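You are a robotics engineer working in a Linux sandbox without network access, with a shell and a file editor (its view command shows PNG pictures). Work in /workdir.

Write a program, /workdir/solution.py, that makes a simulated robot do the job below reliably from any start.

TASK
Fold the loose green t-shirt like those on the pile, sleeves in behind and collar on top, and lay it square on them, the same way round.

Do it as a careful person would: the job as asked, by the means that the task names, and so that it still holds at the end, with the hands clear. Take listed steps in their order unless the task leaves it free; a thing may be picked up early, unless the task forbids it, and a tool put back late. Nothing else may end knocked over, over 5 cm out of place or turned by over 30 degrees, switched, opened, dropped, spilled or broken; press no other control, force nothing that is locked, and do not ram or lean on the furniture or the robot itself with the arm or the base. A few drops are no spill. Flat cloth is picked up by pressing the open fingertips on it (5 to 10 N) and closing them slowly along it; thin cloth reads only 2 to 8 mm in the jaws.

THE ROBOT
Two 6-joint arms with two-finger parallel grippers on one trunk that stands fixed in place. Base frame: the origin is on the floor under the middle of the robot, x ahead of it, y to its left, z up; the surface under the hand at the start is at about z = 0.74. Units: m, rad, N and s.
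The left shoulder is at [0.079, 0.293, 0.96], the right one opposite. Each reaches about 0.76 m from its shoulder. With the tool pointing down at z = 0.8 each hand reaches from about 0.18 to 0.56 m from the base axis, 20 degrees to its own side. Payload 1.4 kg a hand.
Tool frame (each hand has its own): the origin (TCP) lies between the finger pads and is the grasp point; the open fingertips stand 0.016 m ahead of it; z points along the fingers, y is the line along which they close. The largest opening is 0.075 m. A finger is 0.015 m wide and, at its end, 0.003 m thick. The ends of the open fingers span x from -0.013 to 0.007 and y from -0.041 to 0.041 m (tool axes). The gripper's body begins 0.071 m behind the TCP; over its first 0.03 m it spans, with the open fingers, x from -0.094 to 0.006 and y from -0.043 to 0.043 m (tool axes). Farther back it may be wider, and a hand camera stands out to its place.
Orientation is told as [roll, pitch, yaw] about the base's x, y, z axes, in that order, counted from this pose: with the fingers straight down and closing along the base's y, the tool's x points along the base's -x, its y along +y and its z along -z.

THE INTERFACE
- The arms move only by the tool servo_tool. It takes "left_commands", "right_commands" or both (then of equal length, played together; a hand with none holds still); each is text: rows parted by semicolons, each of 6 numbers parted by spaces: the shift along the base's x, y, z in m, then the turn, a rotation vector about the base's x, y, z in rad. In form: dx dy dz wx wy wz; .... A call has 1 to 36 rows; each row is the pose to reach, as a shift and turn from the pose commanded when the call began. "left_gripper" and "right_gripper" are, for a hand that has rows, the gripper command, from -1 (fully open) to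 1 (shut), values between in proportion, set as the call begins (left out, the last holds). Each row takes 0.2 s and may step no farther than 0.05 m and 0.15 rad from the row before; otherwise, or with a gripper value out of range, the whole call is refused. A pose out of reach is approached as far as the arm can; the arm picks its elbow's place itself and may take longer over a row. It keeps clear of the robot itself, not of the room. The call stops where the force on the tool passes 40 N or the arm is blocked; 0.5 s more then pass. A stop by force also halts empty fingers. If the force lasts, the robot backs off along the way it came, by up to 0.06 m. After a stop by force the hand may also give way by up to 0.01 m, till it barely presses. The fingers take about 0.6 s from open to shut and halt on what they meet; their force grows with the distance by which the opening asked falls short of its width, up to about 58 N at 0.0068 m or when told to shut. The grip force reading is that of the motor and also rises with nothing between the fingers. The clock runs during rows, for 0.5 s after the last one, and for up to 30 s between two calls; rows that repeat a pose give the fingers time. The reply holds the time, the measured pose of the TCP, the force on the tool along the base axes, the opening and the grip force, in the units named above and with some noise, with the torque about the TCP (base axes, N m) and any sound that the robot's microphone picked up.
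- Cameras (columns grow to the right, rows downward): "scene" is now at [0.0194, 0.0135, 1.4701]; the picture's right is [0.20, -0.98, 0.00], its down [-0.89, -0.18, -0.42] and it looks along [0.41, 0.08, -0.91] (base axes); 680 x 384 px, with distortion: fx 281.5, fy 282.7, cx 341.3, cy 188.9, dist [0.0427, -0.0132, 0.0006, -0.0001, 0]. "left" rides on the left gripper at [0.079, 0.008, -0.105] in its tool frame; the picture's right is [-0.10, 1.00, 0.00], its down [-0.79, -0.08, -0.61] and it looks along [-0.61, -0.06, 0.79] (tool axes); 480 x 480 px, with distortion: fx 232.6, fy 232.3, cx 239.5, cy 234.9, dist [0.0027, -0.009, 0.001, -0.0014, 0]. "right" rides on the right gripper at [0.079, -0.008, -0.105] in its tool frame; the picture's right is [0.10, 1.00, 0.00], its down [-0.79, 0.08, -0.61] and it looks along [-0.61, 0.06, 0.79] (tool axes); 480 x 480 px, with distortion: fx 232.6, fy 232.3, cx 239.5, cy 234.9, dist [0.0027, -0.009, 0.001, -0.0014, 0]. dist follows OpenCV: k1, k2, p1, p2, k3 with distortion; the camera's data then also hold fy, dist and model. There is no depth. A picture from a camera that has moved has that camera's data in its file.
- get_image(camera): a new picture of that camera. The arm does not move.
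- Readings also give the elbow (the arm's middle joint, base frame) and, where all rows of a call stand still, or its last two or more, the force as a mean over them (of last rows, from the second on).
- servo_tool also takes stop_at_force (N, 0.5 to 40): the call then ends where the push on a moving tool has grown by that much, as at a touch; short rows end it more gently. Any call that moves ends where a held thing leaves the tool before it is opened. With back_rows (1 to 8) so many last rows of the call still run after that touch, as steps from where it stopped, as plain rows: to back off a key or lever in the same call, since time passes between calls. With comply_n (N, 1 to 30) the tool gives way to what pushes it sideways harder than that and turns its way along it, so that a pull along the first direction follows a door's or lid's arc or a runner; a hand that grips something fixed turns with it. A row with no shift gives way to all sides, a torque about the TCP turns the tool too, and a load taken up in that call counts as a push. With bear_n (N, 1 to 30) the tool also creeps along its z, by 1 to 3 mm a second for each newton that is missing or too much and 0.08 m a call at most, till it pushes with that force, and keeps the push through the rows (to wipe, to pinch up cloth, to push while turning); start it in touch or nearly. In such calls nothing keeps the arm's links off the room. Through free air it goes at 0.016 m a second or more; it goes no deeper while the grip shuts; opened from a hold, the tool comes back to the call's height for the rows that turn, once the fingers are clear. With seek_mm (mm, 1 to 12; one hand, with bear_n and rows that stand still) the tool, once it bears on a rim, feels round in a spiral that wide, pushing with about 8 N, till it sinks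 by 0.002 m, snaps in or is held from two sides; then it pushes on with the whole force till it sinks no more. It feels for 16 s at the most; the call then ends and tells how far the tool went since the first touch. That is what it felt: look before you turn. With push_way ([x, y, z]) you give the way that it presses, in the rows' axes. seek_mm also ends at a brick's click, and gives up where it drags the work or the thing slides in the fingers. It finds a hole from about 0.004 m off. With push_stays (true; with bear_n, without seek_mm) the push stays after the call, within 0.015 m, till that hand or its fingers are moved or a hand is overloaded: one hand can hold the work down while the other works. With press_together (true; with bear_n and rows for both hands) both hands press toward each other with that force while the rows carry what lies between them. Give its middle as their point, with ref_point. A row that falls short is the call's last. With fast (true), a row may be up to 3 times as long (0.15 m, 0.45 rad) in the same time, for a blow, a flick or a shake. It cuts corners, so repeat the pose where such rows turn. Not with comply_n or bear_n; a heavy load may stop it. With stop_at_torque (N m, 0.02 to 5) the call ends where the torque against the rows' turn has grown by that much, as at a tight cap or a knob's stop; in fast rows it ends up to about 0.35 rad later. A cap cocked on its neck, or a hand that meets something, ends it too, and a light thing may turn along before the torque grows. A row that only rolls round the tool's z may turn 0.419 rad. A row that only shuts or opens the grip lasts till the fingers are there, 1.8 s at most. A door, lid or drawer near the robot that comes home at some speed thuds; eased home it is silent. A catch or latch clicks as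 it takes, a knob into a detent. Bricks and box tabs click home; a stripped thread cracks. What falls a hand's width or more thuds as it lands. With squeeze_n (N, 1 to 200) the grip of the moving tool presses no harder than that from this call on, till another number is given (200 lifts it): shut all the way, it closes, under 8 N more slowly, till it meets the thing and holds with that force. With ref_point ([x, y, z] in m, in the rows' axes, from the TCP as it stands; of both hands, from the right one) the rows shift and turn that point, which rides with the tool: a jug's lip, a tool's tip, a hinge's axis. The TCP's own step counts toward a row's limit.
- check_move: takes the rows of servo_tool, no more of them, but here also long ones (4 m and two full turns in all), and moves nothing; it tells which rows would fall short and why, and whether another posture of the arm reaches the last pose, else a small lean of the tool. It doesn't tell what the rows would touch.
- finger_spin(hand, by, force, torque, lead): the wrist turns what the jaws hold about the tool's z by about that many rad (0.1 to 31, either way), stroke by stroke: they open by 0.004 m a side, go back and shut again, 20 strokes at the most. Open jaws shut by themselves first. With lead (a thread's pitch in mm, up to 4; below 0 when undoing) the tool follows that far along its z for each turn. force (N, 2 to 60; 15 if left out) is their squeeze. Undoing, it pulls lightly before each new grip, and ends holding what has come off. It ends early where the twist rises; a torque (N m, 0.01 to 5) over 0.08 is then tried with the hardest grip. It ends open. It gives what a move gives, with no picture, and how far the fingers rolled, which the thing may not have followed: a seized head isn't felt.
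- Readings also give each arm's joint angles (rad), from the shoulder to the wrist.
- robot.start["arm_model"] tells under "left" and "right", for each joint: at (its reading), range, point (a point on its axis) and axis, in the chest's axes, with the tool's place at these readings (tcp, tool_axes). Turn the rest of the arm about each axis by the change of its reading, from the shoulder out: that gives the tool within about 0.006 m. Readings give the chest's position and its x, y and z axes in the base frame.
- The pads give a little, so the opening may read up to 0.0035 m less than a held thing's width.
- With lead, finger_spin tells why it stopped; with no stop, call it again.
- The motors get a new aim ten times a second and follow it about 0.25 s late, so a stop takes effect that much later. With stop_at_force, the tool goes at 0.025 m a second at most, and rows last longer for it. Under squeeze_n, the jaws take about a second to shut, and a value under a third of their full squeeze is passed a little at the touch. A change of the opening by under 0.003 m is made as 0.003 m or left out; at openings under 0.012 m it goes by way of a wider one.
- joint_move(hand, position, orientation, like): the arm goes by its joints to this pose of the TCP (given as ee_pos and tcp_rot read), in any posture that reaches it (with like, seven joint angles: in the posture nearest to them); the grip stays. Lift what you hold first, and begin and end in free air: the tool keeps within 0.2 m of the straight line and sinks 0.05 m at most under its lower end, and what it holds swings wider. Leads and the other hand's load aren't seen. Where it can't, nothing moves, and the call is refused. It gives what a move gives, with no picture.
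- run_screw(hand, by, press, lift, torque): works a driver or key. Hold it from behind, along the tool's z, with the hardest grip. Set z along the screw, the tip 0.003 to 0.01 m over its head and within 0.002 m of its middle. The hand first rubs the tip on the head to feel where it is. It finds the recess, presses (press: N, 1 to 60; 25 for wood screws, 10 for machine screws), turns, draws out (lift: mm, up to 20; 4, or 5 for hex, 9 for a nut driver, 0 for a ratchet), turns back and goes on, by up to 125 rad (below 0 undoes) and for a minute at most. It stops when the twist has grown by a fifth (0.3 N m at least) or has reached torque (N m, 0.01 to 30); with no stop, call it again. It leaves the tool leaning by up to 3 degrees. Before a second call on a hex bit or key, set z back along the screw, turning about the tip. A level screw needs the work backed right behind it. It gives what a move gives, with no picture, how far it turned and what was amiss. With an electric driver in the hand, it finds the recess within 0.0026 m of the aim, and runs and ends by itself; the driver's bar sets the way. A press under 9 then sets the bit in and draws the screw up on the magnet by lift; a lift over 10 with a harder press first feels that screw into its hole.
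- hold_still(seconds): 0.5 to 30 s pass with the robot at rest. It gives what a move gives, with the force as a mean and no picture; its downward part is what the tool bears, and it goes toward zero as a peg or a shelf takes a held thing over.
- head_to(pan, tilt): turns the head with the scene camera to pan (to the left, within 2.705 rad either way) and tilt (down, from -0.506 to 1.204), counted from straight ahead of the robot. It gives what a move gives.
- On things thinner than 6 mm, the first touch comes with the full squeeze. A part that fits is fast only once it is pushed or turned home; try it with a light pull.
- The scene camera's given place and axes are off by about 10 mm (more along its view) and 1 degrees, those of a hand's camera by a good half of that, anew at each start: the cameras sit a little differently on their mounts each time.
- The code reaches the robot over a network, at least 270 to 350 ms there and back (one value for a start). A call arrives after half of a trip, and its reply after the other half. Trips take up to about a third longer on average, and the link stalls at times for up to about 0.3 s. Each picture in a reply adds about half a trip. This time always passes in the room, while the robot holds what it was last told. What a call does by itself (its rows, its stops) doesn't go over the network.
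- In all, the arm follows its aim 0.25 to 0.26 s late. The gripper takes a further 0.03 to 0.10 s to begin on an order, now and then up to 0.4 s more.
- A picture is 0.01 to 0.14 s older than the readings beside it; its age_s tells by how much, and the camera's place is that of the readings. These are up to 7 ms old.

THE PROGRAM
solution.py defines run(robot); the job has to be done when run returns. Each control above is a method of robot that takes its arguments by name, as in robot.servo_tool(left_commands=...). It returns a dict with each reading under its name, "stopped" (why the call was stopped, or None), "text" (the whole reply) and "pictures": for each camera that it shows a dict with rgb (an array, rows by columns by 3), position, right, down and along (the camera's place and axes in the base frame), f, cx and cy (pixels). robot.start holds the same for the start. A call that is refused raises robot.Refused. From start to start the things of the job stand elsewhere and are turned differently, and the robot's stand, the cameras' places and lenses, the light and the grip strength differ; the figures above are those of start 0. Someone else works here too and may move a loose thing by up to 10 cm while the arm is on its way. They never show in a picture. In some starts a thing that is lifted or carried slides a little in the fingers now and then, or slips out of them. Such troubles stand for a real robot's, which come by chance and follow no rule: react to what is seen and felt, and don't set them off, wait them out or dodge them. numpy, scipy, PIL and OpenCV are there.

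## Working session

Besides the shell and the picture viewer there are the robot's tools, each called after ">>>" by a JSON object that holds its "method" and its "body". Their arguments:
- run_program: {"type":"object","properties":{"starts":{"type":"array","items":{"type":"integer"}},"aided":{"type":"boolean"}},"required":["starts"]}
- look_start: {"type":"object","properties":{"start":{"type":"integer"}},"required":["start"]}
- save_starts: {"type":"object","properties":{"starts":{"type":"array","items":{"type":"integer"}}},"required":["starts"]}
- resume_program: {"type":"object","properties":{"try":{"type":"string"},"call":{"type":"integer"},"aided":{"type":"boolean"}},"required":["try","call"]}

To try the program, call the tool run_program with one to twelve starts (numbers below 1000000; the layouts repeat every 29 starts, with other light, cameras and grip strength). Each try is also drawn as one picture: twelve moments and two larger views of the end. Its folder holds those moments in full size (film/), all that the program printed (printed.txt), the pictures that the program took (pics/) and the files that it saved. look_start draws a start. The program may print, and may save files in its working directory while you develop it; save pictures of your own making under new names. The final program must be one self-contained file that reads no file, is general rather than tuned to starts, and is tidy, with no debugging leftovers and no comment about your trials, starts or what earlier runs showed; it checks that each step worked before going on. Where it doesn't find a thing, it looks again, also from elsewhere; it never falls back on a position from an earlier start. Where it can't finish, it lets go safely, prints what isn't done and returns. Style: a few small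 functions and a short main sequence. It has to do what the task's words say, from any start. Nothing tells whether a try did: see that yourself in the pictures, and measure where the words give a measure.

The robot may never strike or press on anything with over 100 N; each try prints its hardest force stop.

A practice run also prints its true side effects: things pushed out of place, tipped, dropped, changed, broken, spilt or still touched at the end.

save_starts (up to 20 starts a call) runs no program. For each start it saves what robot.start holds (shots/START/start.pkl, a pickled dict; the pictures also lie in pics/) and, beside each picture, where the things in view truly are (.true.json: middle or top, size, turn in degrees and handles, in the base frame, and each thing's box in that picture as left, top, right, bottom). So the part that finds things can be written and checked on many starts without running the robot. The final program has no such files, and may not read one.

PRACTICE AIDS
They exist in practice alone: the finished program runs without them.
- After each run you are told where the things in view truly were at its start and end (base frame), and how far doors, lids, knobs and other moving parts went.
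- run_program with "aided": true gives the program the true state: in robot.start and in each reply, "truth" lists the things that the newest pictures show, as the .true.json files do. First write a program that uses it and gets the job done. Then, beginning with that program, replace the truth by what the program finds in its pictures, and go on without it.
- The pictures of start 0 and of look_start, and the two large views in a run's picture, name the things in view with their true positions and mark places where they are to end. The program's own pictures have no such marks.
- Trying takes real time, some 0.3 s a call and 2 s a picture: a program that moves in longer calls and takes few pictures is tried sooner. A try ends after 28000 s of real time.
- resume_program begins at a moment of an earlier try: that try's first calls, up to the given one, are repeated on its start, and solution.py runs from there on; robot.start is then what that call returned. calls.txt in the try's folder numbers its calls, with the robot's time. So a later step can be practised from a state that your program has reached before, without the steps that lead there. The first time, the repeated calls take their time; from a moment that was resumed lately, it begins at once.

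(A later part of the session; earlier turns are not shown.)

>>> {"method": "run_program", "body": {"starts": [93,37,40,42,29,49,41,50,43,54,55,47], "aided": true}}

```text
start 93: the program ran to its end; ended at 176 s after 84 calls; force stops 0; side effects: work shirt is still touched; picture: runs/036_start93/film.png
truly, at the start (base frame, m): green t-shirt middle [0.486, 0.037, 0.742], its own corners (two of the hem, then the upper outer ends) [[0.193, 0.158, 0.742], [0.272, -0.198, 0.743], [0.669, -0.203, 0.743], [0.55, 0.332, 0.743]], the middle of its top edge [0.704, 0.086, 0.742], 100% lying open; folded green t-shirt middle [0.365, -0.396, 0.771], turned -60.0 degrees; folded green t-shirt middle [0.357, -0.394, 0.75], turned -63.0 degrees
truly, at the end (base frame, m): green t-shirt middle [0.46, 0.078, 0.917], its own corners (two of the hem, then the upper outer ends) [[0.404, 0.171, 0.785], [0.49, 0.023, 0.802], [0.46, 0.079, 0.837], [0.437, 0.071, 0.858]], the middle of its top edge [0.466, 0.104, 0.798], 10% lying open

start 37: the program ran to its end; ended at 182 s after 85 calls; force stops 0; side effects: work shirt is still touched; picture: runs/036_start37/film.png
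truly, at the start (base frame, m): green t-shirt middle [0.469, 0.054, 0.742], its own corners (two of the hem, then the upper outer ends) [[0.215, 0.243, 0.742], [0.204, -0.121, 0.743], [0.588, -0.224, 0.743], [0.604, 0.324, 0.743]], the middle of its top edge [0.693, 0.047, 0.742], 100% lying open; folded green t-shirt middle [0.398, -0.412, 0.771], turned -60.0 degrees; folded green t-shirt middle [0.39, -0.41, 0.75], turned -63.0 degrees
truly, at the end (base frame, m): green t-shirt middle [0.445, 0.073, 0.917], its own corners (two of the hem, then the upper outer ends) [[0.411, 0.147, 0.786], [0.486, 0.025, 0.791], [0.437, 0.06, 0.855], [0.421, 0.074, 0.842]], the middle of its top edge [0.466, 0.083, 0.805], 10% lying open

start 40: the program ran to its end; ended at 182 s after 84 calls; force stops 0; side effects: work shirt is still touched; picture: runs/036_start40/film.png
truly, at the start (base frame, m): green t-shirt middle [0.487, 0.067, 0.742], its own corners (two of the hem, then the upper outer ends) [[0.212, 0.225, 0.742], [0.245, -0.138, 0.743], [0.638, -0.195, 0.742], [0.589, 0.351, 0.743]], the middle of its top edge [0.71, 0.087, 0.742], 100% lying open; folded green t-shirt middle [0.328, -0.374, 0.771], turned -56.0 degrees; folded green t-shirt middle [0.32, -0.373, 0.75], turned -58.0 degrees
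truly, at the end (base frame, m): green t-shirt middle [0.456, 0.078, 0.918], its own corners (two of the hem, then the upper outer ends) [[0.404, 0.147, 0.779], [0.462, 0.04, 0.803], [0.466, 0.091, 0.848], [0.457, 0.079, 0.858]], the middle of its top edge [0.477, 0.081, 0.803], 9% lying open

start 42: the program ran to its end; ended at 154 s after 69 calls; force stops 0; side effects: work shirt is still touched; picture: runs/036_start42/film.png
truly, at the start (base frame, m): green t-shirt middle [0.475, -0.047, 0.742], its own corners (two of the hem, then the upper outer ends) [[0.182, 0.076, 0.742], [0.26, -0.281, 0.743], [0.657, -0.288, 0.743], [0.54, 0.248, 0.743]], the middle of its top edge [0.694, 0.0, 0.742], 100% lying open; folded green t-shirt middle [0.288, -0.448, 0.771], turned -90.0 degrees; folded green t-shirt middle [0.282, -0.443, 0.75], turned -93.0 degrees
truly, at the end (base frame, m): green t-shirt middle [0.478, 0.071, 0.749], its own corners (two of the hem, then the upper outer ends) [[0.253, -0.007, 0.742], [0.279, -0.053, 0.742], [0.547, 0.169, 0.746], [0.583, 0.107, 0.752]], the middle of its top edge [0.646, 0.181, 0.742], 42% lying open
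The shirt is not folded on the pile: the fingers could not pinch the cloth.

start 29: the program ran to its end; ended at 176 s after 84 calls; force stops 0; side effects: work shirt is still touched; picture: runs/036_start29/film.png
truly, at the start (base frame, m): green t-shirt middle [0.451, 0.04, 0.742], its own corners (two of the hem, then the upper outer ends) [[0.183, 0.209, 0.742], [0.201, -0.155, 0.743], [0.591, -0.227, 0.743], [0.564, 0.321, 0.743]], the middle of its top edge [0.675, 0.052, 0.742], 100% lying open; folded green t-shirt middle [0.274, -0.411, 0.771], turned -86.0 degrees; folded green t-shirt middle [0.268, -0.406, 0.75], turned -88.0 degrees
truly, at the end (base frame, m): green t-shirt middle [0.459, 0.078, 0.917], its own corners (two of the hem, then the upper outer ends) [[0.418, 0.14, 0.783], [0.492, 0.026, 0.797], [0.454, 0.071, 0.854], [0.441, 0.077, 0.845]], the middle of its top edge [0.464, 0.092, 0.804], 10% lying open

start 49: the program ran to its end; ended at 182 s after 84 calls; force stops 0; side effects: work shirt is still touched; picture: runs/036_start49/film.png
truly, at the start (base frame, m): green t-shirt middle [0.472, 0.137, 0.742], its own corners (two of the hem, then the upper outer ends) [[0.187, 0.277, 0.742], [0.244, -0.083, 0.743], [0.64, -0.114, 0.743], [0.554, 0.428, 0.743]], the middle of its top edge [0.693, 0.172, 0.742], 100% lying open; folded green t-shirt middle [0.472, -0.346, 0.771], turned -94.0 degrees; folded green t-shirt middle [0.467, -0.339, 0.75], turned -97.0 degrees
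truly, at the end (base frame, m): green t-shirt middle [0.455, 0.074, 0.917], its own corners (two of the hem, then the upper outer ends) [[0.424, 0.144, 0.787], [0.504, 0.006, 0.788], [0.445, 0.062, 0.843], [0.43, 0.064, 0.855]], the middle of its top edge [0.466, 0.077, 0.802], 9% lying open; folded green t-shirt middle [0.472, -0.346, 0.771], turned -94.0 degrees; folded green t-shirt middle [0.467, -0.339, 0.75], turned -97.0 degrees

start 41: the program ran to its end; ended at 189 s after 84 calls; force stops 0; side effects: work shirt is still touched; picture: runs/036_start41/film.png
truly, at the start (base frame, m): green t-shirt middle [0.519, 0.158, 0.742], its own corners (two of the hem, then the upper outer ends) [[0.236, 0.302, 0.742], [0.288, -0.059, 0.743], [0.684, -0.096, 0.743], [0.605, 0.448, 0.743]], the middle of its top edge [0.741, 0.19, 0.742], 100% lying open; folded green t-shirt middle [0.464, -0.288, 0.771], turned -107.0 degrees; folded green t-shirt middle [0.46, -0.281, 0.75], turned -109.0 degrees
truly, at the end (base frame, m): green t-shirt middle [0.451, 0.077, 0.918], its own corners (two of the hem, then the upper outer ends) [[0.393, 0.171, 0.785], [0.487, 0.045, 0.81], [0.453, 0.081, 0.855], [0.429, 0.092, 0.829]], the middle of its top edge [0.491, 0.08, 0.806], 10% lying open; folded green t-shirt middle [0.464, -0.288, 0.771], turned -107.0 degrees; folded green t-shirt middle [0.46, -0.281, 0.75], turned -109.0 degrees

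start 50: the program ran to its end; ended at 159 s after 70 calls; force stops 0; side effects: work shirt is still touched; picture: runs/036_start50/film.png
truly, at the start (base frame, m): green t-shirt middle [0.471, 0.13, 0.742], its own corners (two of the hem, then the upper outer ends) [[0.181, 0.259, 0.742], [0.251, -0.099, 0.743], [0.648, -0.116, 0.743], [0.543, 0.423, 0.743]], the middle of its top edge [0.691, 0.172, 0.742], 100% lying open; folded green t-shirt middle [0.309, -0.29, 0.771], turned -81.0 degrees; folded green t-shirt middle [0.302, -0.285, 0.75], turned -83.0 degrees
truly, at the end (base frame, m): green t-shirt middle [0.481, 0.076, 0.749], its own corners (two of the hem, then the upper outer ends) [[0.274, -0.02, 0.742], [0.3, -0.058, 0.741], [0.546, 0.175, 0.747], [0.544, 0.157, 0.748]], the middle of its top edge [0.651, 0.169, 0.742], 41% lying open; folded green t-shirt middle [0.302, -0.285, 0.75], turned -83.0 degrees; folded green t-shirt middle [0.309, -0.29, 0.771], turned -81.0 degrees
The shirt is not folded on the pile: the fingers could not pinch the cloth.

start 43: the program ran to its end; ended at 180 s after 86 calls; force stops 0; side effects: work shirt is still touched; picture: runs/036_start43/film.png
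truly, at the start (base frame, m): green t-shirt middle [0.47, -0.07, 0.742], its own corners (two of the hem, then the upper outer ends) [[0.201, 0.099, 0.742], [0.22, -0.265, 0.743], [0.61, -0.337, 0.743], [0.583, 0.211, 0.743]], the middle of its top edge [0.694, -0.058, 0.742], 100% lying open; folded green t-shirt middle [0.36, -0.545, 0.771], turned -101.0 degrees; folded green t-shirt middle [0.355, -0.538, 0.75], turned -104.0 degrees
truly, at the end (base frame, m): green t-shirt middle [0.456, 0.073, 0.92], its own corners (two of the hem, then the upper outer ends) [[0.421, 0.137, 0.786], [0.502, 0.037, 0.812], [0.459, 0.06, 0.851], [0.439, 0.064, 0.852]], the middle of its top edge [0.478, 0.087, 0.803], 9% lying open

start 54: the program ran to its end; ended at 184 s after 84 calls; force stops 0; side effects: work shirt is still touched; picture: runs/036_start54/film.png
truly, at the start (base frame, m): green t-shirt middle [0.448, 0.077, 0.742], its own corners (two of the hem, then the upper outer ends) [[0.176, 0.24, 0.742], [0.202, -0.124, 0.743], [0.594, -0.188, 0.743], [0.555, 0.359, 0.743]], the middle of its top edge [0.671, 0.093, 0.742], 100% lying open; folded green t-shirt middle [0.317, -0.401, 0.771], turned -95.0 degrees; folded green t-shirt middle [0.312, -0.395, 0.75], turned -98.0 degrees
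truly, at the end (base frame, m): green t-shirt middle [0.455, 0.075, 0.918], its own corners (two of the hem, then the upper outer ends) [[0.425, 0.138, 0.786], [0.49, 0.042, 0.794], [0.436, 0.079, 0.859], [0.433, 0.066, 0.844]], the middle of its top edge [0.463, 0.074, 0.806], 9% lying open

start 55: the program ran to its end; ended at 181 s after 84 calls; force stops 0; side effects: work shirt is still touched; picture: runs/036_start55/film.png
truly, at the start (base frame, m): green t-shirt middle [0.46, 0.102, 0.742], its own corners (two of the hem, then the upper outer ends) [[0.167, 0.224, 0.742], [0.246, -0.132, 0.743], [0.643, -0.139, 0.743], [0.524, 0.397, 0.743]], the middle of its top edge [0.679, 0.15, 0.742], 100% lying open; folded green t-shirt middle [0.311, -0.365, 0.771], turned -71.0 degrees; folded green t-shirt middle [0.304, -0.362, 0.75], turned -74.0 degrees
truly, at the end (base frame, m): green t-shirt middle [0.461, 0.072, 0.919], its own corners (two of the hem, then the upper outer ends) [[0.422, 0.142, 0.798], [0.495, 0.01, 0.784], [0.454, 0.084, 0.858], [0.461, 0.107, 0.849]], the middle of its top edge [0.504, 0.045, 0.81], 11% lying open

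start 47: the program ran to its end; ended at 173 s after 84 calls; force stops 0; side effects: work shirt is still touched; picture: runs/036_start47/film.png
truly, at the start (base frame, m): green t-shirt middle [0.457, 0.045, 0.742], its own corners (two of the hem, then the upper outer ends) [[0.193, 0.221, 0.742], [0.202, -0.144, 0.743], [0.591, -0.226, 0.743], [0.577, 0.323, 0.743]], the middle of its top edge [0.681, 0.051, 0.742], 100% lying open; folded green t-shirt middle [0.295, -0.428, 0.771], turned -68.0 degrees; folded green t-shirt middle [0.287, -0.425, 0.75], turned -71.0 degrees
truly, at the end (base frame, m): green t-shirt middle [0.449, 0.082, 0.92], its own corners (two of the hem, then the upper outer ends) [[0.41, 0.145, 0.783], [0.484, 0.034, 0.794], [0.434, 0.089, 0.851], [0.431, 0.067, 0.849]], the middle of its top edge [0.486, 0.088, 0.809], 10% lying open
```

```bash
cd /workdir; ls dev runs | head -80; wc -l dev/core.py; cat dev/var.py; cat dev/mk.sh; cat dev/wrap.py
```

```text
dev:
base.py
body.py
cal.py
col.py
core.py
core_020.py
core_022.py
core_024.py
core_026.py
core_028.py
core_033.py
crop.py
cyc.py
e1.py
e10.py
e11.py
e12.py
e13.py
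e2.py
e3.py
e4.py
e5.py
e6.py
e7.py
e8.py
e9.py
end.py
fin.py
fin2.py
flare.py
geo.py
hand.py
hc.py
hc2.py
hc3.py
hc4.pkl
hc4.py
hc5.py
hc6.py
hc7.py
hv.py
ik.py
ks.py
ks2.py
kt.py
m.png
m1.png
map.py
map2.py
mk.sh
mont.py
mounts.pkl
mt.py
off.pkl
pats.py
pile.py
pile2.py
plan.py
reach.py
rect.py
rend.py
res.py
see.py
seq.py
sheet.py
sheet0.png
sheet1.png
sheet2.png
sheet3.png
sheet4.png
sweep.py
t.py
tips.py
top.py
trk.py
var.py
vt.py
wid.py
wrap.py
664 dev/core.py
LOWEST['right']=0.795
VAR=[dict(),dict(grip=0.076),dict(h1=(0.083,0.095),h2=(0.082,0.092)),dict(h1=(0.087,0.087),h2=(0.085,0.085))]
def fold_and_stack(arms, eye):
    arms.withdraw(wide=True)
    shirt, pile = eye.survey()
    k=int(round(arms.robot.start['pictures']['scene']['f']*10))
    k=KEY[min(KEY,key=lambda q:abs(q[0]-shirt[0])+abs(q[1]-shirt[1])+abs(q[2]-pile[1]))]
    V.update(VAR[k]); log("VAR",VAR[k])
    calibrate(arms, shirt, pile)
    shirt = turn_shirt(arms, eye, shirt, pile)
    fold_side(arms, eye, FLAT, shirt, 1, V['h1'], V['end1'])
    shirt = eye.find(HALF_DONE, shirt)
    fold_side(arms, eye, HALF_DONE, shirt, -1, V['h2'], V['end'])
    shirt = eye.find(STRIP, shirt)
    goal = np.array([0.45, 0.07, 0.45])
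    slide(arms, eye, STRIP, shirt, goal, V["b"], V['bgap'], V['spread2'])
    arms.withdraw(wide=True)
    pose = eye.find(STRIP, goal)
    eye.robot.head_to(pan=0.1, tilt=0.9)
    arms.move([carrying(pose,0,z) for z in (0.83,0.775)],gap=PINCH,costs=LEVEL)
    pinch(arms, carrying(pose,0,TABLE+0.005), 0.0045)
    def hang(slack,toe,twist=0,tilt=0.3):
        return {h:(p,turn([0,0,SIDE[h]*twist])@r) for h,(p,r) in carrying(pose,0,1.02,slack,toe,tilt).items()}
    def rec(*a):
        log("HANG",a,list(pose)); eye.look()
    arms.move([carrying(pose,0,0.78,-0.012)],costs=HOLDING)
    arms.move([hang(-0.005,0.1)],costs=HOLDING)
    rec('t0'); rec('t1'); arms.robot.hold_still(seconds=4); rec('t5')
    for a in [(-0.005,0.3),(-0.005,0.5),(-0.025,0.5),(-0.005,0.1),(-0.005,0.1,0.35),(-0.005,0.1,-0.35),(-0.005,0.1,0,0.9),(-0.005,0.1,0,-0.3),(0.008,-0.1),(-0.005,0.1)]:
        arms.move([hang(*a)],costs=HOLDING,hold=2); rec(*a)
KEY= {(0.474, 0.034, -0.396): 0, (0.456, 0.054, -0.412): 1, (0.475, 0.066, -0.374): 2, (0.462, -0.05, -0.448): 3, (0.439, 0.039, -0.411): 0, (0.459, 0.136, -0.345): 1, (0.506, 0.157, -0.288): 2, (0.458, 0.127, -0.29): 3, (0.457, -0.071, -0.545): 0, (0.435, 0.076, -0.401): 1, (0.448, 0.1, -0.365): 2, (0.444, 0.045, -0.428): 3}
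#!/bin/bash
cd /workdir; cat dev/core.py dev/wrap.py "$@" > solution.py; python3 -c "import solution"

# ================= dev wrapper
import builtins, traceback, time
def log(*a):
    with open("log.txt","a") as f: builtins.print(*a,file=f)
IDS={(0.3486, 0.1844, 0.9528): 0, (0.3435, 0.2609, 0.9836): 1, (0.326, 0.2796, 0.9526): 2, (0.3074, 0.2465, 0.9525): 3, (0.3115, 0.1188, 0.9528): 4, (0.3294, 0.2203, 1.0072): 5, (0.3039, 0.1378, 1.0176): 6, (0.3533, 0.1776, 0.9526): 7, (0.3831, 0.2195, 0.9524): 8, (0.2953, 0.1531, 1.0129): 9, (0.3478, 0.1896, 0.9524): 10, (0.2831, 0.1764, 1.0275): 11, (0.342, 0.2852, 0.9819): 12, (0.2704, 0.0393, 0.9528): 13, (0.3264, 0.0708, 0.953): 14, (0.3485, 0.1852, 0.9526): 15, (0.3411, 0.1979, 0.9526): 16, (0.3576, 0.1674, 0.9527): 17, (0.3085, 0.1278, 0.9526): 18, (0.3151, 0.1133, 0.9524): 19, (0.317, 0.2345, 0.9887): 20, (0.3482, 0.2869, 0.9863): 21, (0.2961, 0.1538, 1.0042): 22, (0.3122, 0.1148, 0.9938): 23, (0.2838, 0.1757, 1.0113): 24, (0.2947, 0.1568, 0.9745): 25, (0.299, 0.148, 0.9758): 26, (0.3518, 0.1753, 0.9528): 27, (0.3545, 0.1768, 0.9525): 28}
MORE={(276.9, 232.6): 64, (235.1, 232.6): 35, (291.9, 232.6): 77, (233.3, 232.6): 48}
def which(robot): return MORE.get(tuple(round(robot.start.get("pictures",{}).get(c,{"f":0})["f"],1) for c in ("scene","left")),IDS.get(tuple(robot.start["left_ee_pos"]),-1))
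def where(): return "/".join(f.name for f in traceback.extract_stack()[:-2] if f.name not in ("play","move","fold_and_stack","run","<module>","main","core_run","look","<listcomp>") and f.filename==where.__code__.co_filename)
class Proxy:
    def __init__(s,r): s.r=r; s.start=r.start; s.Refused=r.Refused; s.n=0; s.st=dict(r.start)
    def __getattr__(s,name):
        def call(**k):
            s.n+=1
            try: rep=getattr(s.r,name)(**k)
            except s.r.Refused as e: log(s.n,name,"REFUSED",e); raise
            line=f"{s.n} {name[:5]}{'' if k.get('camera','scene')=='scene' else 'H'} {where()} t={rep.get('time_s')} {rep.get('stopped') or ''}"
            for h in HANDS:
                if h+"_commands" in k:
                    rows=k[h+"_commands"].split(";"); last=np.array(rows[-1].split(),float)
                    R=lambda st:Rotation.from_euler("xyz",st[h+"_tcp_rot"]).as_matrix()@DOWN
                    e=np.array(rep[h+"_ee_pos"])-s.st[h+"_ee_pos"]-last[:3]; w=turn_between(turn(last[3:])@R(s.st),R(rep))
                    line+=f" | {h[0]} n{len(rows)} {(rep[h+'_ee_pos']+R(rep)@TIP).round(3)} e{(e*1000).round().astype(int)} w{np.degrees(w).round().astype(int)} F{rep[h+'_force']} gap {rep[h+'_finger_gap']}"
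            s.st.update(rep); log(line)
            for l in rep["text"].split("\n"):
                if name=="servo_tool" and not l.startswith(("time_s","left_","right_","chest","head pan","left joints","right joints")): log("      >>",l)
            if name=="get_image":
                for t in rep.get("truth",[]):
                    if "yaw" in t and t["centre"][2]>0.76: log("   pile",[*t["centre"][:2],t["yaw"]+90])
                    if "neck" in t:
                        if t.get("own_corners")!=getattr(s,"lt",None) or 1: log("   truth",{k:v for k,v in t.items() if k not in("name","corners","box")})
            return rep
        return call
_fit=Shape.fit
def fit(self,*a,**k):
    pose,seen=_fit(self,*a,**k)
    log("   fit",[n for n,v in globals().items() if v is self],pose[:2].round(4),np.degrees(pose[2]).round(1),"seen",round(float(seen),2)); return pose,seen
Shape.fit=fit
def note(*a): log('   note',*a)
def snap(arms,*cams):
    for c in cams: arms.robot.get_image(camera=c)
def inspect(arms,pile,full=True):
    try: arms.move([{"right":(spot(pile,-0.02,-0.1,0.9),tool(pile[2]+0.9,-0.1))}],gap=0.074)
    except Trouble as e: log("inspect",e)
    snap(arms,"right")
core_run=run
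def run(robot):
    global START
    START=which(robot); log("start",START)
    if "variant" in globals(): variant(START)
    try: core_run(Proxy(robot))
    except Exception: log(traceback.format_exc()); raise
```

```bash
cd /workdir; sed -n 1,420p dev/core.py
```

```text
"""Fold the loose t-shirt, sleeves behind and collar on top, and lay it square on the pile.

A pose on the table is (x, y, heading); the heading points from hem to collar. In a pose's own
axes, u runs toward the collar and v to the left. Hand positions are those of the fingertips.
"""
import cv2
import numpy as np
from scipy.optimize import least_squares
from scipy.spatial import cKDTree
from scipy.spatial.transform import Rotation

HANDS = ("left", "right")
SIDE = {"left": 1, "right": -1}
UP = np.array([0.0, 0.0, 1.0])
DOWN = np.diag([-1.0, 1.0, -1.0])       # tool axes with the fingers straight down
TIP = np.array([0.0, 0.0, 0.016])       # fingertips in the tool frame
TABLE, PILE_TOP = 0.74, 0.781
PLATE = (0.17, 0.44, 0.90)              # front, half width and top of the robot's plate, with a margin
LOWEST = {"left": 0.758, "right": 0.795}  # for the hand's body and camera; the right one passes over the pile

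# What it costs to turn a hand about its closing line, about the height of a pinched ridge, and about its length.
FREE, LEVEL, HOLDING = (1, 2, 1.5), (1, 2, 12), (4, 2, 1)

# Half outlines of the shirt, (u from the hem, v), and the outline of the pile as the head sees it.
COLLAR = [(0.4885, 0.068), (0.4995, 0.058), (0.4885, 0.035), (0.4835, 0)]
OPEN = [(0, 0), (0, 0.182), (0.2945, 0.182), (0.281, 0.219), (0.381, 0.281), (0.4505, 0.166)] + COLLAR
TUCKED = [(0, 0), (0, 0.095), (0.476, 0.1)] + COLLAR
STACK = [(-0.129, 0), (-0.111, 0.102), (0, 0.105), (0.078, 0.109), (0.119, 0.079), (0.116, -0.03),
         (0.107, -0.097), (0.083, -0.117), (-0.02, -0.116), (-0.101, -0.106), (-0.121, -0.073)]
WAIST = 0.247                           # the cross fold, from the hem: the origin of the shirt's pose
PACKET = (0.244, 0.215)                 # length and width of a folded shirt
PINCH = 0.064                           # opening of the fingers for a pinch


class Trouble(Exception):
    """A step did not work."""


# ---------------------------------------------------------------- geometry

def turn(vector):
    return cv2.Rodrigues(np.asarray(vector, float))[0]


def unit(vector):
    return vector / np.sqrt(vector @ vector)


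def turn_between(a, b):
    return Rotation.from_matrix(b @ a.T).as_rotvec()


def tool(yaw, lean=0.0):
    """Tool axes: fingers down, then leaning forward about their closing line, then yawed."""
    return turn([0, 0, yaw]) @ turn([0, -lean, 0]) @ DOWN


def spot(pose, u, v, z):
    c, s = np.cos(pose[2]), np.sin(pose[2])
    return np.stack(np.broadcast_arrays(pose[0] + c * u - s * v, pose[1] + s * u + c * v, z), -1)


def own_axes(pose, points):
    c, s = np.cos(pose[2]), np.sin(pose[2])
    return (points[:, :2] - pose[:2]) @ np.array([[c, -s], [s, c]])


def between(a, b, step, spin):
    """Poses (position, axes) from just after a up to b, at most step and spin apart."""
    w = turn_between(a[1], b[1])
    n = int(max(np.linalg.norm(b[0] - a[0]) / step, np.linalg.norm(w) / spin) - 1e-6) + 1
    return n, lambda k: (a[0] + (b[0] - a[0]) * k, turn(w * k) @ a[1])


def eased(rows):
    """Every fourth row, but closer together at both ends, for a soft start and stop."""
    picks, k, stride = [], 0, 0
    while k < len(rows):
        stride = min(stride + 1, 4, int(np.sqrt(2 * (len(rows) - k) + 0.25) - 0.5))
        k += stride
        picks.append(rows[k - 1])
    return picks


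def subdivide(path, step, spin):
    """Fill in a path, a list of {hand: (position, axes)}; its first entry is left out."""
    out = []
    for a, b in zip(path, path[1:]):
        legs = {hand: between(a[hand], b[hand], step, spin) for hand in b}
        n = max(count for count, _ in legs.values())
        out += [{hand: at(k / n) for hand, (_, at) in legs.items()} for k in range(1, n + 1)]
    return out


# ---------------------------------------------------------------- arms

class Arm:
    """One arm's limits, and the angles by which its wrist's joints stand off their readings."""

    def __init__(self, hand, offsets=(0, 0, 0)):
        self.hand, self.offsets = hand, np.array(offsets, float)
        self.shoulder = np.array([0.06, 0.3 * SIDE[hand], 0.96])
        ahead = self.shoulder + [0.3, 0, -0.1]              # here the fingertips are where they are read
        self.shift = ahead - self.bent(ahead, DOWN, self.offsets)[0]

    def wrist(self, tip, rot):
        """The wrist's middle, the level way out to it from the shoulder, and the way its first link points."""
        middle = tip - rot @ [0.044, 0, 0.1824]
        out = unit((middle - self.shoulder) * [1, 1, 0])
        return middle, out, unit((rot[:, 2] @ out) * out + rot[2, 2] * UP)

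    def bent(self, tip, rot, angles):
        """The pose after the wrist's roll, yaw and pitch joints have turned by these angles."""
        middle, out, link = self.wrist(tip, rot)
        across = np.array([-out[1], out[0], 0])
        joints = (middle, rot[:, 2]), (middle, (link @ out) * UP - link[2] * out), (middle - 0.074 * link, across)
        for (point, axis), angle in zip(joints, angles):
            about = turn(axis * angle)
            tip, rot = point + about @ (tip - point), about @ rot
        return tip, rot

    def actual(self, tip, rot):
        tip, rot = self.bent(tip, rot, self.offsets)
        return tip + self.shift, rot

    def reading(self, tip, rot):
        return self.bent(tip - self.shift, rot, -self.offsets)

    def room(self, tip, rot, gap):
        """Margins of a pose to the arm's limits, the robot's plate and the table."""
        parts = [(0, s * (gap / 2 + 0.033), -0.085) for s in (1, -1)]
        parts += [(-0.094, s * max(0.043, gap / 2 + 0.027), -0.087) for s in (1, -1)] + [(0.09, s * 0.015, -0.121) for s in (1, -1)]
        parts = tip + np.array(parts) @ rot.T
        plate = (np.stack([parts[:, 0], abs(parts[:, 1]), parts[:, 2]], 1) - PLATE).max(1)
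        tip, rot = self.reading(tip, rot)
        middle, out, link = self.wrist(tip, rot)
        joint = middle - 0.074 * link - self.shoulder
        x, z = joint @ out - 0.02, joint[2]
        span = np.hypot(x, z)
        forearm = np.arctan2(z, x) - np.arccos(np.clip((span ** 2 - 0.0062) / (0.504 * span), -1, 1))
        pitch = forearm - np.arctan2(link[2], link @ out) - 0.243
        axis = link[2] * out - (link @ out) * UP
        roll = np.arctan2(axis @ rot[:, 1], axis @ rot[:, 0])
        return np.r_[0.1 * (0.495 - span), 0.509 - span, 0.1 * (1.47 - abs(pitch)), 0.1 * (1.97 - abs(roll)),
                     plate, parts[:, 2] - LOWEST[self.hand], np.hypot(*(middle - self.shoulder * [1, -1, 1])[:2]) - 0.18]

    def feasible(self, tip, rot, gap, costs):
        """The pose with the orientation nearest to rot that the arm can take."""
        if self.room(tip, rot, gap).min() >= 0:
            return tip, rot
        along = unit(np.cross(rot[:, 1], UP))
        axes, cost = np.array([rot[:, 1], np.cross(along, rot[:, 1]), along]), 0.006 * np.array(costs)

        def residual(w):
            return np.r_[cost * w, np.minimum(self.room(tip, turn(w @ axes) @ rot, gap), 0)]
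        return tip, turn(least_squares(residual, np.zeros(3), method="lm", xtol=1e-3, ftol=1e-3).x @ axes) @ rot


def bearing(force):
    return dict(bear_n=force, push_way=[0, 0, -1])


class Arms:
    """Moves both arms. A place is (fingertips, tool axes); a path is a list of {hand: place}."""

    def __init__(self, robot):
        self.robot, self.state = robot, dict(robot.start)
        self.model = {hand: Arm(hand) for hand in HANDS}
        self.gap = {hand: 0.075 for hand in HANDS}

    def read(self, hand):
        rot = Rotation.from_euler("xyz", self.state[hand + "_tcp_rot"]).as_matrix() @ DOWN
        return self.state[hand + "_ee_pos"] + rot @ TIP, rot

    def here(self, hands=HANDS):
        return {hand: self.model[hand].actual(*self.read(hand)) for hand in hands}

    def play(self, rows, gap=None, **options):
        """One call, with places as the motors read them. A gap of -1 shuts the fingers hard."""
        for hand in rows[0]:
            tip, rot = self.read(hand)
            steps = [np.r_[p - r @ TIP - (tip - rot @ TIP), turn_between(rot, r)] for p, r in (row[hand] for row in rows)]
            options[hand + "_commands"] = ";".join(" ".join(f"{x:.5f}" for x in step) for step in steps)
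            if gap is not None:
                options[hand + "_gripper"] = float(np.clip(1 - (gap + 0.002) / 0.03825, -1, 1))
                self.gap[hand] = max(gap, 0)
        reply = self.robot.servo_tool(**options)
        self.state.update(reply)
        if reply["stopped"]:
            raise Trouble(f"a move was stopped ({reply['stopped']})")

    def stay(self, hands=HANDS, rows=1, gap=None, **options):
        self.play([{hand: self.read(hand) for hand in hands}] * rows, gap, **options)

    def move(self, path, step=0.046, gap=None, hold=0, costs=FREE, **options):
        """Follow a path, tilting each hand as far as its reach and the surroundings call for."""
        def possible(rows):
            return [{hand: self.model[hand].feasible(*place, max(self.gap[hand] if gap is None else gap, 0.015), costs)
                     for hand, place in row.items()} for row in rows]
        start = [self.here(path[0])]
        rows = start + possible(eased(subdivide(start + possible(path), step / 4, 0.033)))
        rows = [{hand: self.model[hand].reading(*place) for hand, place in row.items()} for row in rows]
        rows = subdivide(rows + rows[-1:] * hold, 0.047, 0.145)
        for k in range(0, len(rows), 36):
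            self.play(rows[k:k + 36], gap, **options)
        if not options and self.miss(rows[-1]) > 0.025:
            self.play(subdivide([{hand: self.read(hand) for hand in rows[-1]}, rows[-1]], 0.03, 0.145)[:36])
            if self.miss(rows[-1]) > 0.04:
                raise Trouble("a hand could not reach its place")

    def miss(self, places):
        return max(np.linalg.norm(self.read(hand)[0] - tip) for hand, (tip, _) in places.items())

    def press(self, places, force):
        """Set the fingertips down on the cloth and let them bear on it."""
        self.move([{hand: (tip + 0.012 * UP, rot) for hand, (tip, rot) in places.items()}], step=0.02,
                  costs=LEVEL if min(self.gap[hand] for hand in places) > 0 else FREE)
        for rows in (6, 2, 2):
            self.stay(places, rows, **bearing(force))
            if all(self.state[hand + "_force"][2] > 0.6 * force for hand in places):
                return

    def withdraw(self, wide=False):
        """Lift the hands and take them out of the head's view of the shirt, or with wide of the pile too."""
        rest = {"left": (np.array([0.27, 0.55, 0.92]), tool(0.8)), "right": (np.array([0.28, -0.33, 0.9]), tool(0.5))}
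        if wide:
            rest["right"] = np.array([0.25, -0.62, 0.95]), tool(-0.8)
        lifted = {}
        for hand, (tip, rot) in self.here().items():
            toward = (self.model[hand].shoulder - tip) * [0.03, 0.03, 0]
            lifted[hand] = tip + toward * [tip[0] > 0.3, 1, 0] + UP * np.clip(0.87 - tip[2], 0, 0.07), rot
        path = [lifted, rest]
        if lifted["left"][0][1] < -0.05:
            path.insert(1, {"left": (np.array([0.36, 0.02, 0.92]), tool(-0.8, 0.5)), "right": rest["right"]})
        self.move(path)


# ---------------------------------------------------------------- vision

class Shape:
    """A closed outline that runs from its near end up the left side, seen at height z."""

    def __init__(self, corners, z):
        corners = np.array(corners, float)
        points, normals = [], []
        for a, b in zip(corners, np.roll(corners, -1, 0)):
            length = np.linalg.norm(b - a)
            for k in np.arange(0.001, length, 0.002):
                points.append(a + (b - a) * k / length)
                normals.append(np.array([a[1] - b[1], b[0] - a[0]]) / length)
        self.z, self.corners, self.points, self.normals = z, corners, np.array(points), np.array(normals)
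        self.tree = cKDTree(self.points)

    def at(self, pose, every=1):
        return spot(pose, *self.points[::every].T, self.z)[..., :2]

    def outside(self, pose, points):
        """How far each point lies outside of the outline (below 0: inside)."""
        own = own_axes(pose, points)
        distance, i = self.tree.query(own)
        across = ((own - self.points[i]) * self.normals[i]).sum(1)
        return np.where(distance < 0.004, across, np.sign(across) * distance)

    def search(self, points, guess, span, swing):
        """The pose within span and swing of the guess that puts most of the outline on the points."""
        corner = guess[:2] - 0.75
        grid = np.ones((300, 300), np.uint8)
        grid[tuple(np.clip((points[:, :2] - corner) / 0.005, 0, 299).astype(int).T)] = 0
        near = np.exp(-(cv2.distanceTransform(grid, cv2.DIST_L2, 3) / 2) ** 2)
        shifts = np.arange(-span, span + 0.001, 0.01)
        cells = np.round(shifts / 0.005).astype(int)
        found = []
        for angle in np.arange(-swing, swing + 0.001, 0.04):
            i, j = ((self.at(guess + [0, 0, angle], 10) - corner) / 0.005).astype(int).T
            score = near[i + cells[:, None, None], j + cells[None, :, None]].mean(2)
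            a, b = np.unravel_index(score.argmax(), score.shape)
            found.append((score[a, b], shifts[a], shifts[b], angle))
        return guess + max(found)[1:]

    def fit(self, points, guess, span=0.12, swing=0.4):
        """The best pose, and the share of the outline that was seen there."""
        pose = self.search(points, np.asarray(guess, float), span, swing)
        close = points[abs(self.outside(pose, points)) < 0.025]
        if len(close) < 20:
            return pose, 0.0
        pose = least_squares(lambda p: self.outside(p, close), pose, loss="cauchy", f_scale=0.012, max_nfev=15).x
        return pose, np.mean(cKDTree(close[:, :2]).query(self.at(pose))[0] < 0.015)


def shirt_shape(left, right, z):
    return Shape([(u - WAIST, v) for u, v in left + [(u, -v) for u, v in right[-2:0:-1]]], z)


FLAT = shirt_shape(OPEN, OPEN, 0.743)
HALF_DONE = shirt_shape(TUCKED, OPEN, 0.744)
STRIP = shirt_shape(TUCKED, TUCKED, 0.747)
PILE = Shape(STACK, 0.76)


def green_edges(picture, on_table=False):
    """Viewing rays, in the camera's axes, of the outer edges of all green cloth in a picture.
    With on_table, only those that border on the light table."""
    rgb = cv2.GaussianBlur(picture["rgb"].astype(np.float32), (0, 0), 0.6)
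    light = rgb.sum(2)
    rgb = cv2.resize(rgb / np.median(rgb[light > np.percentile(light, 75)], 0) + 0.02, None, fx=3, fy=3)
    green = (rgb[..., 0] < 0.83 * rgb[..., 1]) & (rgb[..., 2] < 0.95 * rgb[..., 1])
    green = cv2.morphologyEx(green.astype(np.uint8), cv2.MORPH_OPEN, np.ones((5, 5), np.uint8))
    outlines = cv2.findContours(green, cv2.RETR_EXTERNAL, cv2.CHAIN_APPROX_NONE)[0]
    pixels = np.vstack([np.zeros((0, 2), int)] + [c[::4, 0] for c in outlines if cv2.contourArea(c) > 2000])
    if on_table:
        high, low = (near(light, np.ones((7, 7)))[tuple(pixels.T[::-1] // 3)] for near in (cv2.dilate, cv2.erode))
        pixels = pixels[high > np.maximum(0.62 * np.percentile(light, 90), 1.35 * low)]
    if not len(pixels):
        return np.zeros((0, 3))
    lens = np.array([[picture["f"], 0, picture["cx"]], [0, picture["fy"], picture["cy"]], [0, 0, 1]])
    rays = cv2.undistortPoints((pixels[:, None] - 1) / 3, lens, np.array(picture["dist"], float))[:, 0]
    return np.c_[rays, np.ones(len(rays))]


def camera(picture):
    return np.array(picture["position"]), np.array([picture["right"], picture["down"], picture["along"]]).T


def landed(origin, rays, z):
    """Where rays (base axes) come down to height z."""
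    return origin + rays * (z - origin[2]) / np.minimum(rays[:, 2:], -0.01)


def wrist_offsets(hand, place, picture, shirt, pile):
    """The wrist's offsets with which a hand's camera sees the flat shirt where it lies, or None."""
    origin, axes = camera(picture)
    rays = green_edges(picture, on_table=True)[::3] @ axes.T
    rays /= np.linalg.norm(rays, axis=1, keepdims=True)

    def misses(x, rays):
        tip, rot = Arm(hand, x[:3]).actual(*place)
        about = rot @ place[1].T
        eye = tip + about @ (origin - place[0]) + x[3:6]
        points = landed(eye, rays @ about.T, FLAT.z)
        return FLAT.outside(shirt, points) / np.linalg.norm(points - eye, axis=1) - x[6]
    x = np.zeros(7)
    rays = rays[(rays[:, 2] < -0.4) & (PILE.outside(pile, landed(origin, rays, PILE.z)) > 0.06) & (abs(misses(x, rays)) < 0.17)]
    if len(rays) < 50:
        return None
    for scale, stiff in ((0.04, 30), (0.015, 10), (0.006, 2), (0.002, 0.3)):
        def residual(x):
            miss = misses(x, rays) / scale
            return np.r_[np.sign(miss) * np.sqrt(np.log1p(miss ** 2)) * scale, 0.02 * x[:3], 0.3 * stiff * x[3:6], stiff * x[6]]
        x = least_squares(residual, x, max_nfev=12).x
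    good = np.mean(abs(misses(x, rays)) < 0.008) > 0.7 and np.linalg.norm(x[3:6]) < 0.035 and abs(x[:3]).max() < 0.2
    return x[:3] if good else None


class Eye:
    """The head's camera."""
    VIEWS = ((0.0, 1.1), (0.5, 1.15), (-0.7, 1.15), (-0.2, 0.85))

    def __init__(self, robot):
        self.robot, self.mount = robot, np.zeros(6)

    def look(self, view=None):
        if view:
            self.robot.head_to(pan=view[0], tilt=view[1])
        picture = self.robot.get_image(camera="scene")["pictures"]["scene"]
        self.view = picture, green_edges(picture)
        return self.view

    def edges(self, z, view=None, mount=None):
        """Where the edges in a view (else the last) lie, taken to be at height z."""
        picture, rays = view or self.view
        mount = self.mount if mount is None else mount
        origin, axes = camera(picture)
        return landed(origin + axes @ mount[:3], rays @ (axes @ turn(mount[3:])).T, z)

    def survey(self):
        """Find the flat shirt and the pile, and learn how the camera sits on its mount:
        the shirt has to come out in one and the same place from every turn of the head."""
        views = [self.look(view) for view in self.VIEWS[::-1]]
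        points = self.edges(FLAT.z)
        if not len(points):
            raise Trouble("no green shirt is in view")
        shirt, seen = FLAT.fit(points, np.r_[np.median(points[:, :2], 0), 0], 0.3, 1.5)
        views = [(p, rays[abs(FLAT.outside(shirt, self.edges(FLAT.z, (p, rays)))) < 0.05][::2]) for p, rays in views]

        def residual(x):
            edges = np.vstack([self.edges(FLAT.z, view, x[3:9]) for view in views])
            return np.r_[FLAT.outside(x, edges) - x[9], 0.01 * x[3:9]]
        x = np.r_[shirt, np.zeros(7)]
        for scale in (0.005, 0.001):
            x = least_squares(residual, x, loss="cauchy", f_scale=scale, max_nfev=12).x
        self.mount = x[3:9]
        shirt = self.find(FLAT, x[:3])
        points = self.edges(PILE.z)
        rest = points[(FLAT.outside(shirt, points) > 0.03) & (np.hypot(*points[:, :2].T) < 1)]
        if not len(rest):
            raise Trouble("no pile is in view")
        return shirt, self.find(PILE, np.r_[np.median(rest[:, :2], 0), 0], swing=1.2, fresh=False)

    def find(self, shape, guess, swing=0.4, fresh=True):
        """The pose of a shape near the guess; if too little of it shows, look again from elsewhere."""
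        for k, view in enumerate((None,) + self.VIEWS[::-1]):
            if fresh or k:
                self.look(view)
            pose, self.seen = shape.fit(self.edges(shape.z), guess, swing=swing)
            if self.seen > 0.55:
                return pose
        raise Trouble("the pile is not in view" if shape is PILE else "the shirt does not lie as it should")

    def moved(self, shape, pose):
        """Whether green now shows beside a shape where there was none: the arms can only hide it."""
        before = self.edges(shape.z)
        self.look()
        now = self.edges(shape.z)
        now = now[abs(shape.outside(pose, now) - 0.06) < 0.05]
        return np.sum(cKDTree(before).query(now)[0] > 0.012) > 25


# ---------------------------------------------------------------- steps

def calibrate(arms, shirt, pile):
```

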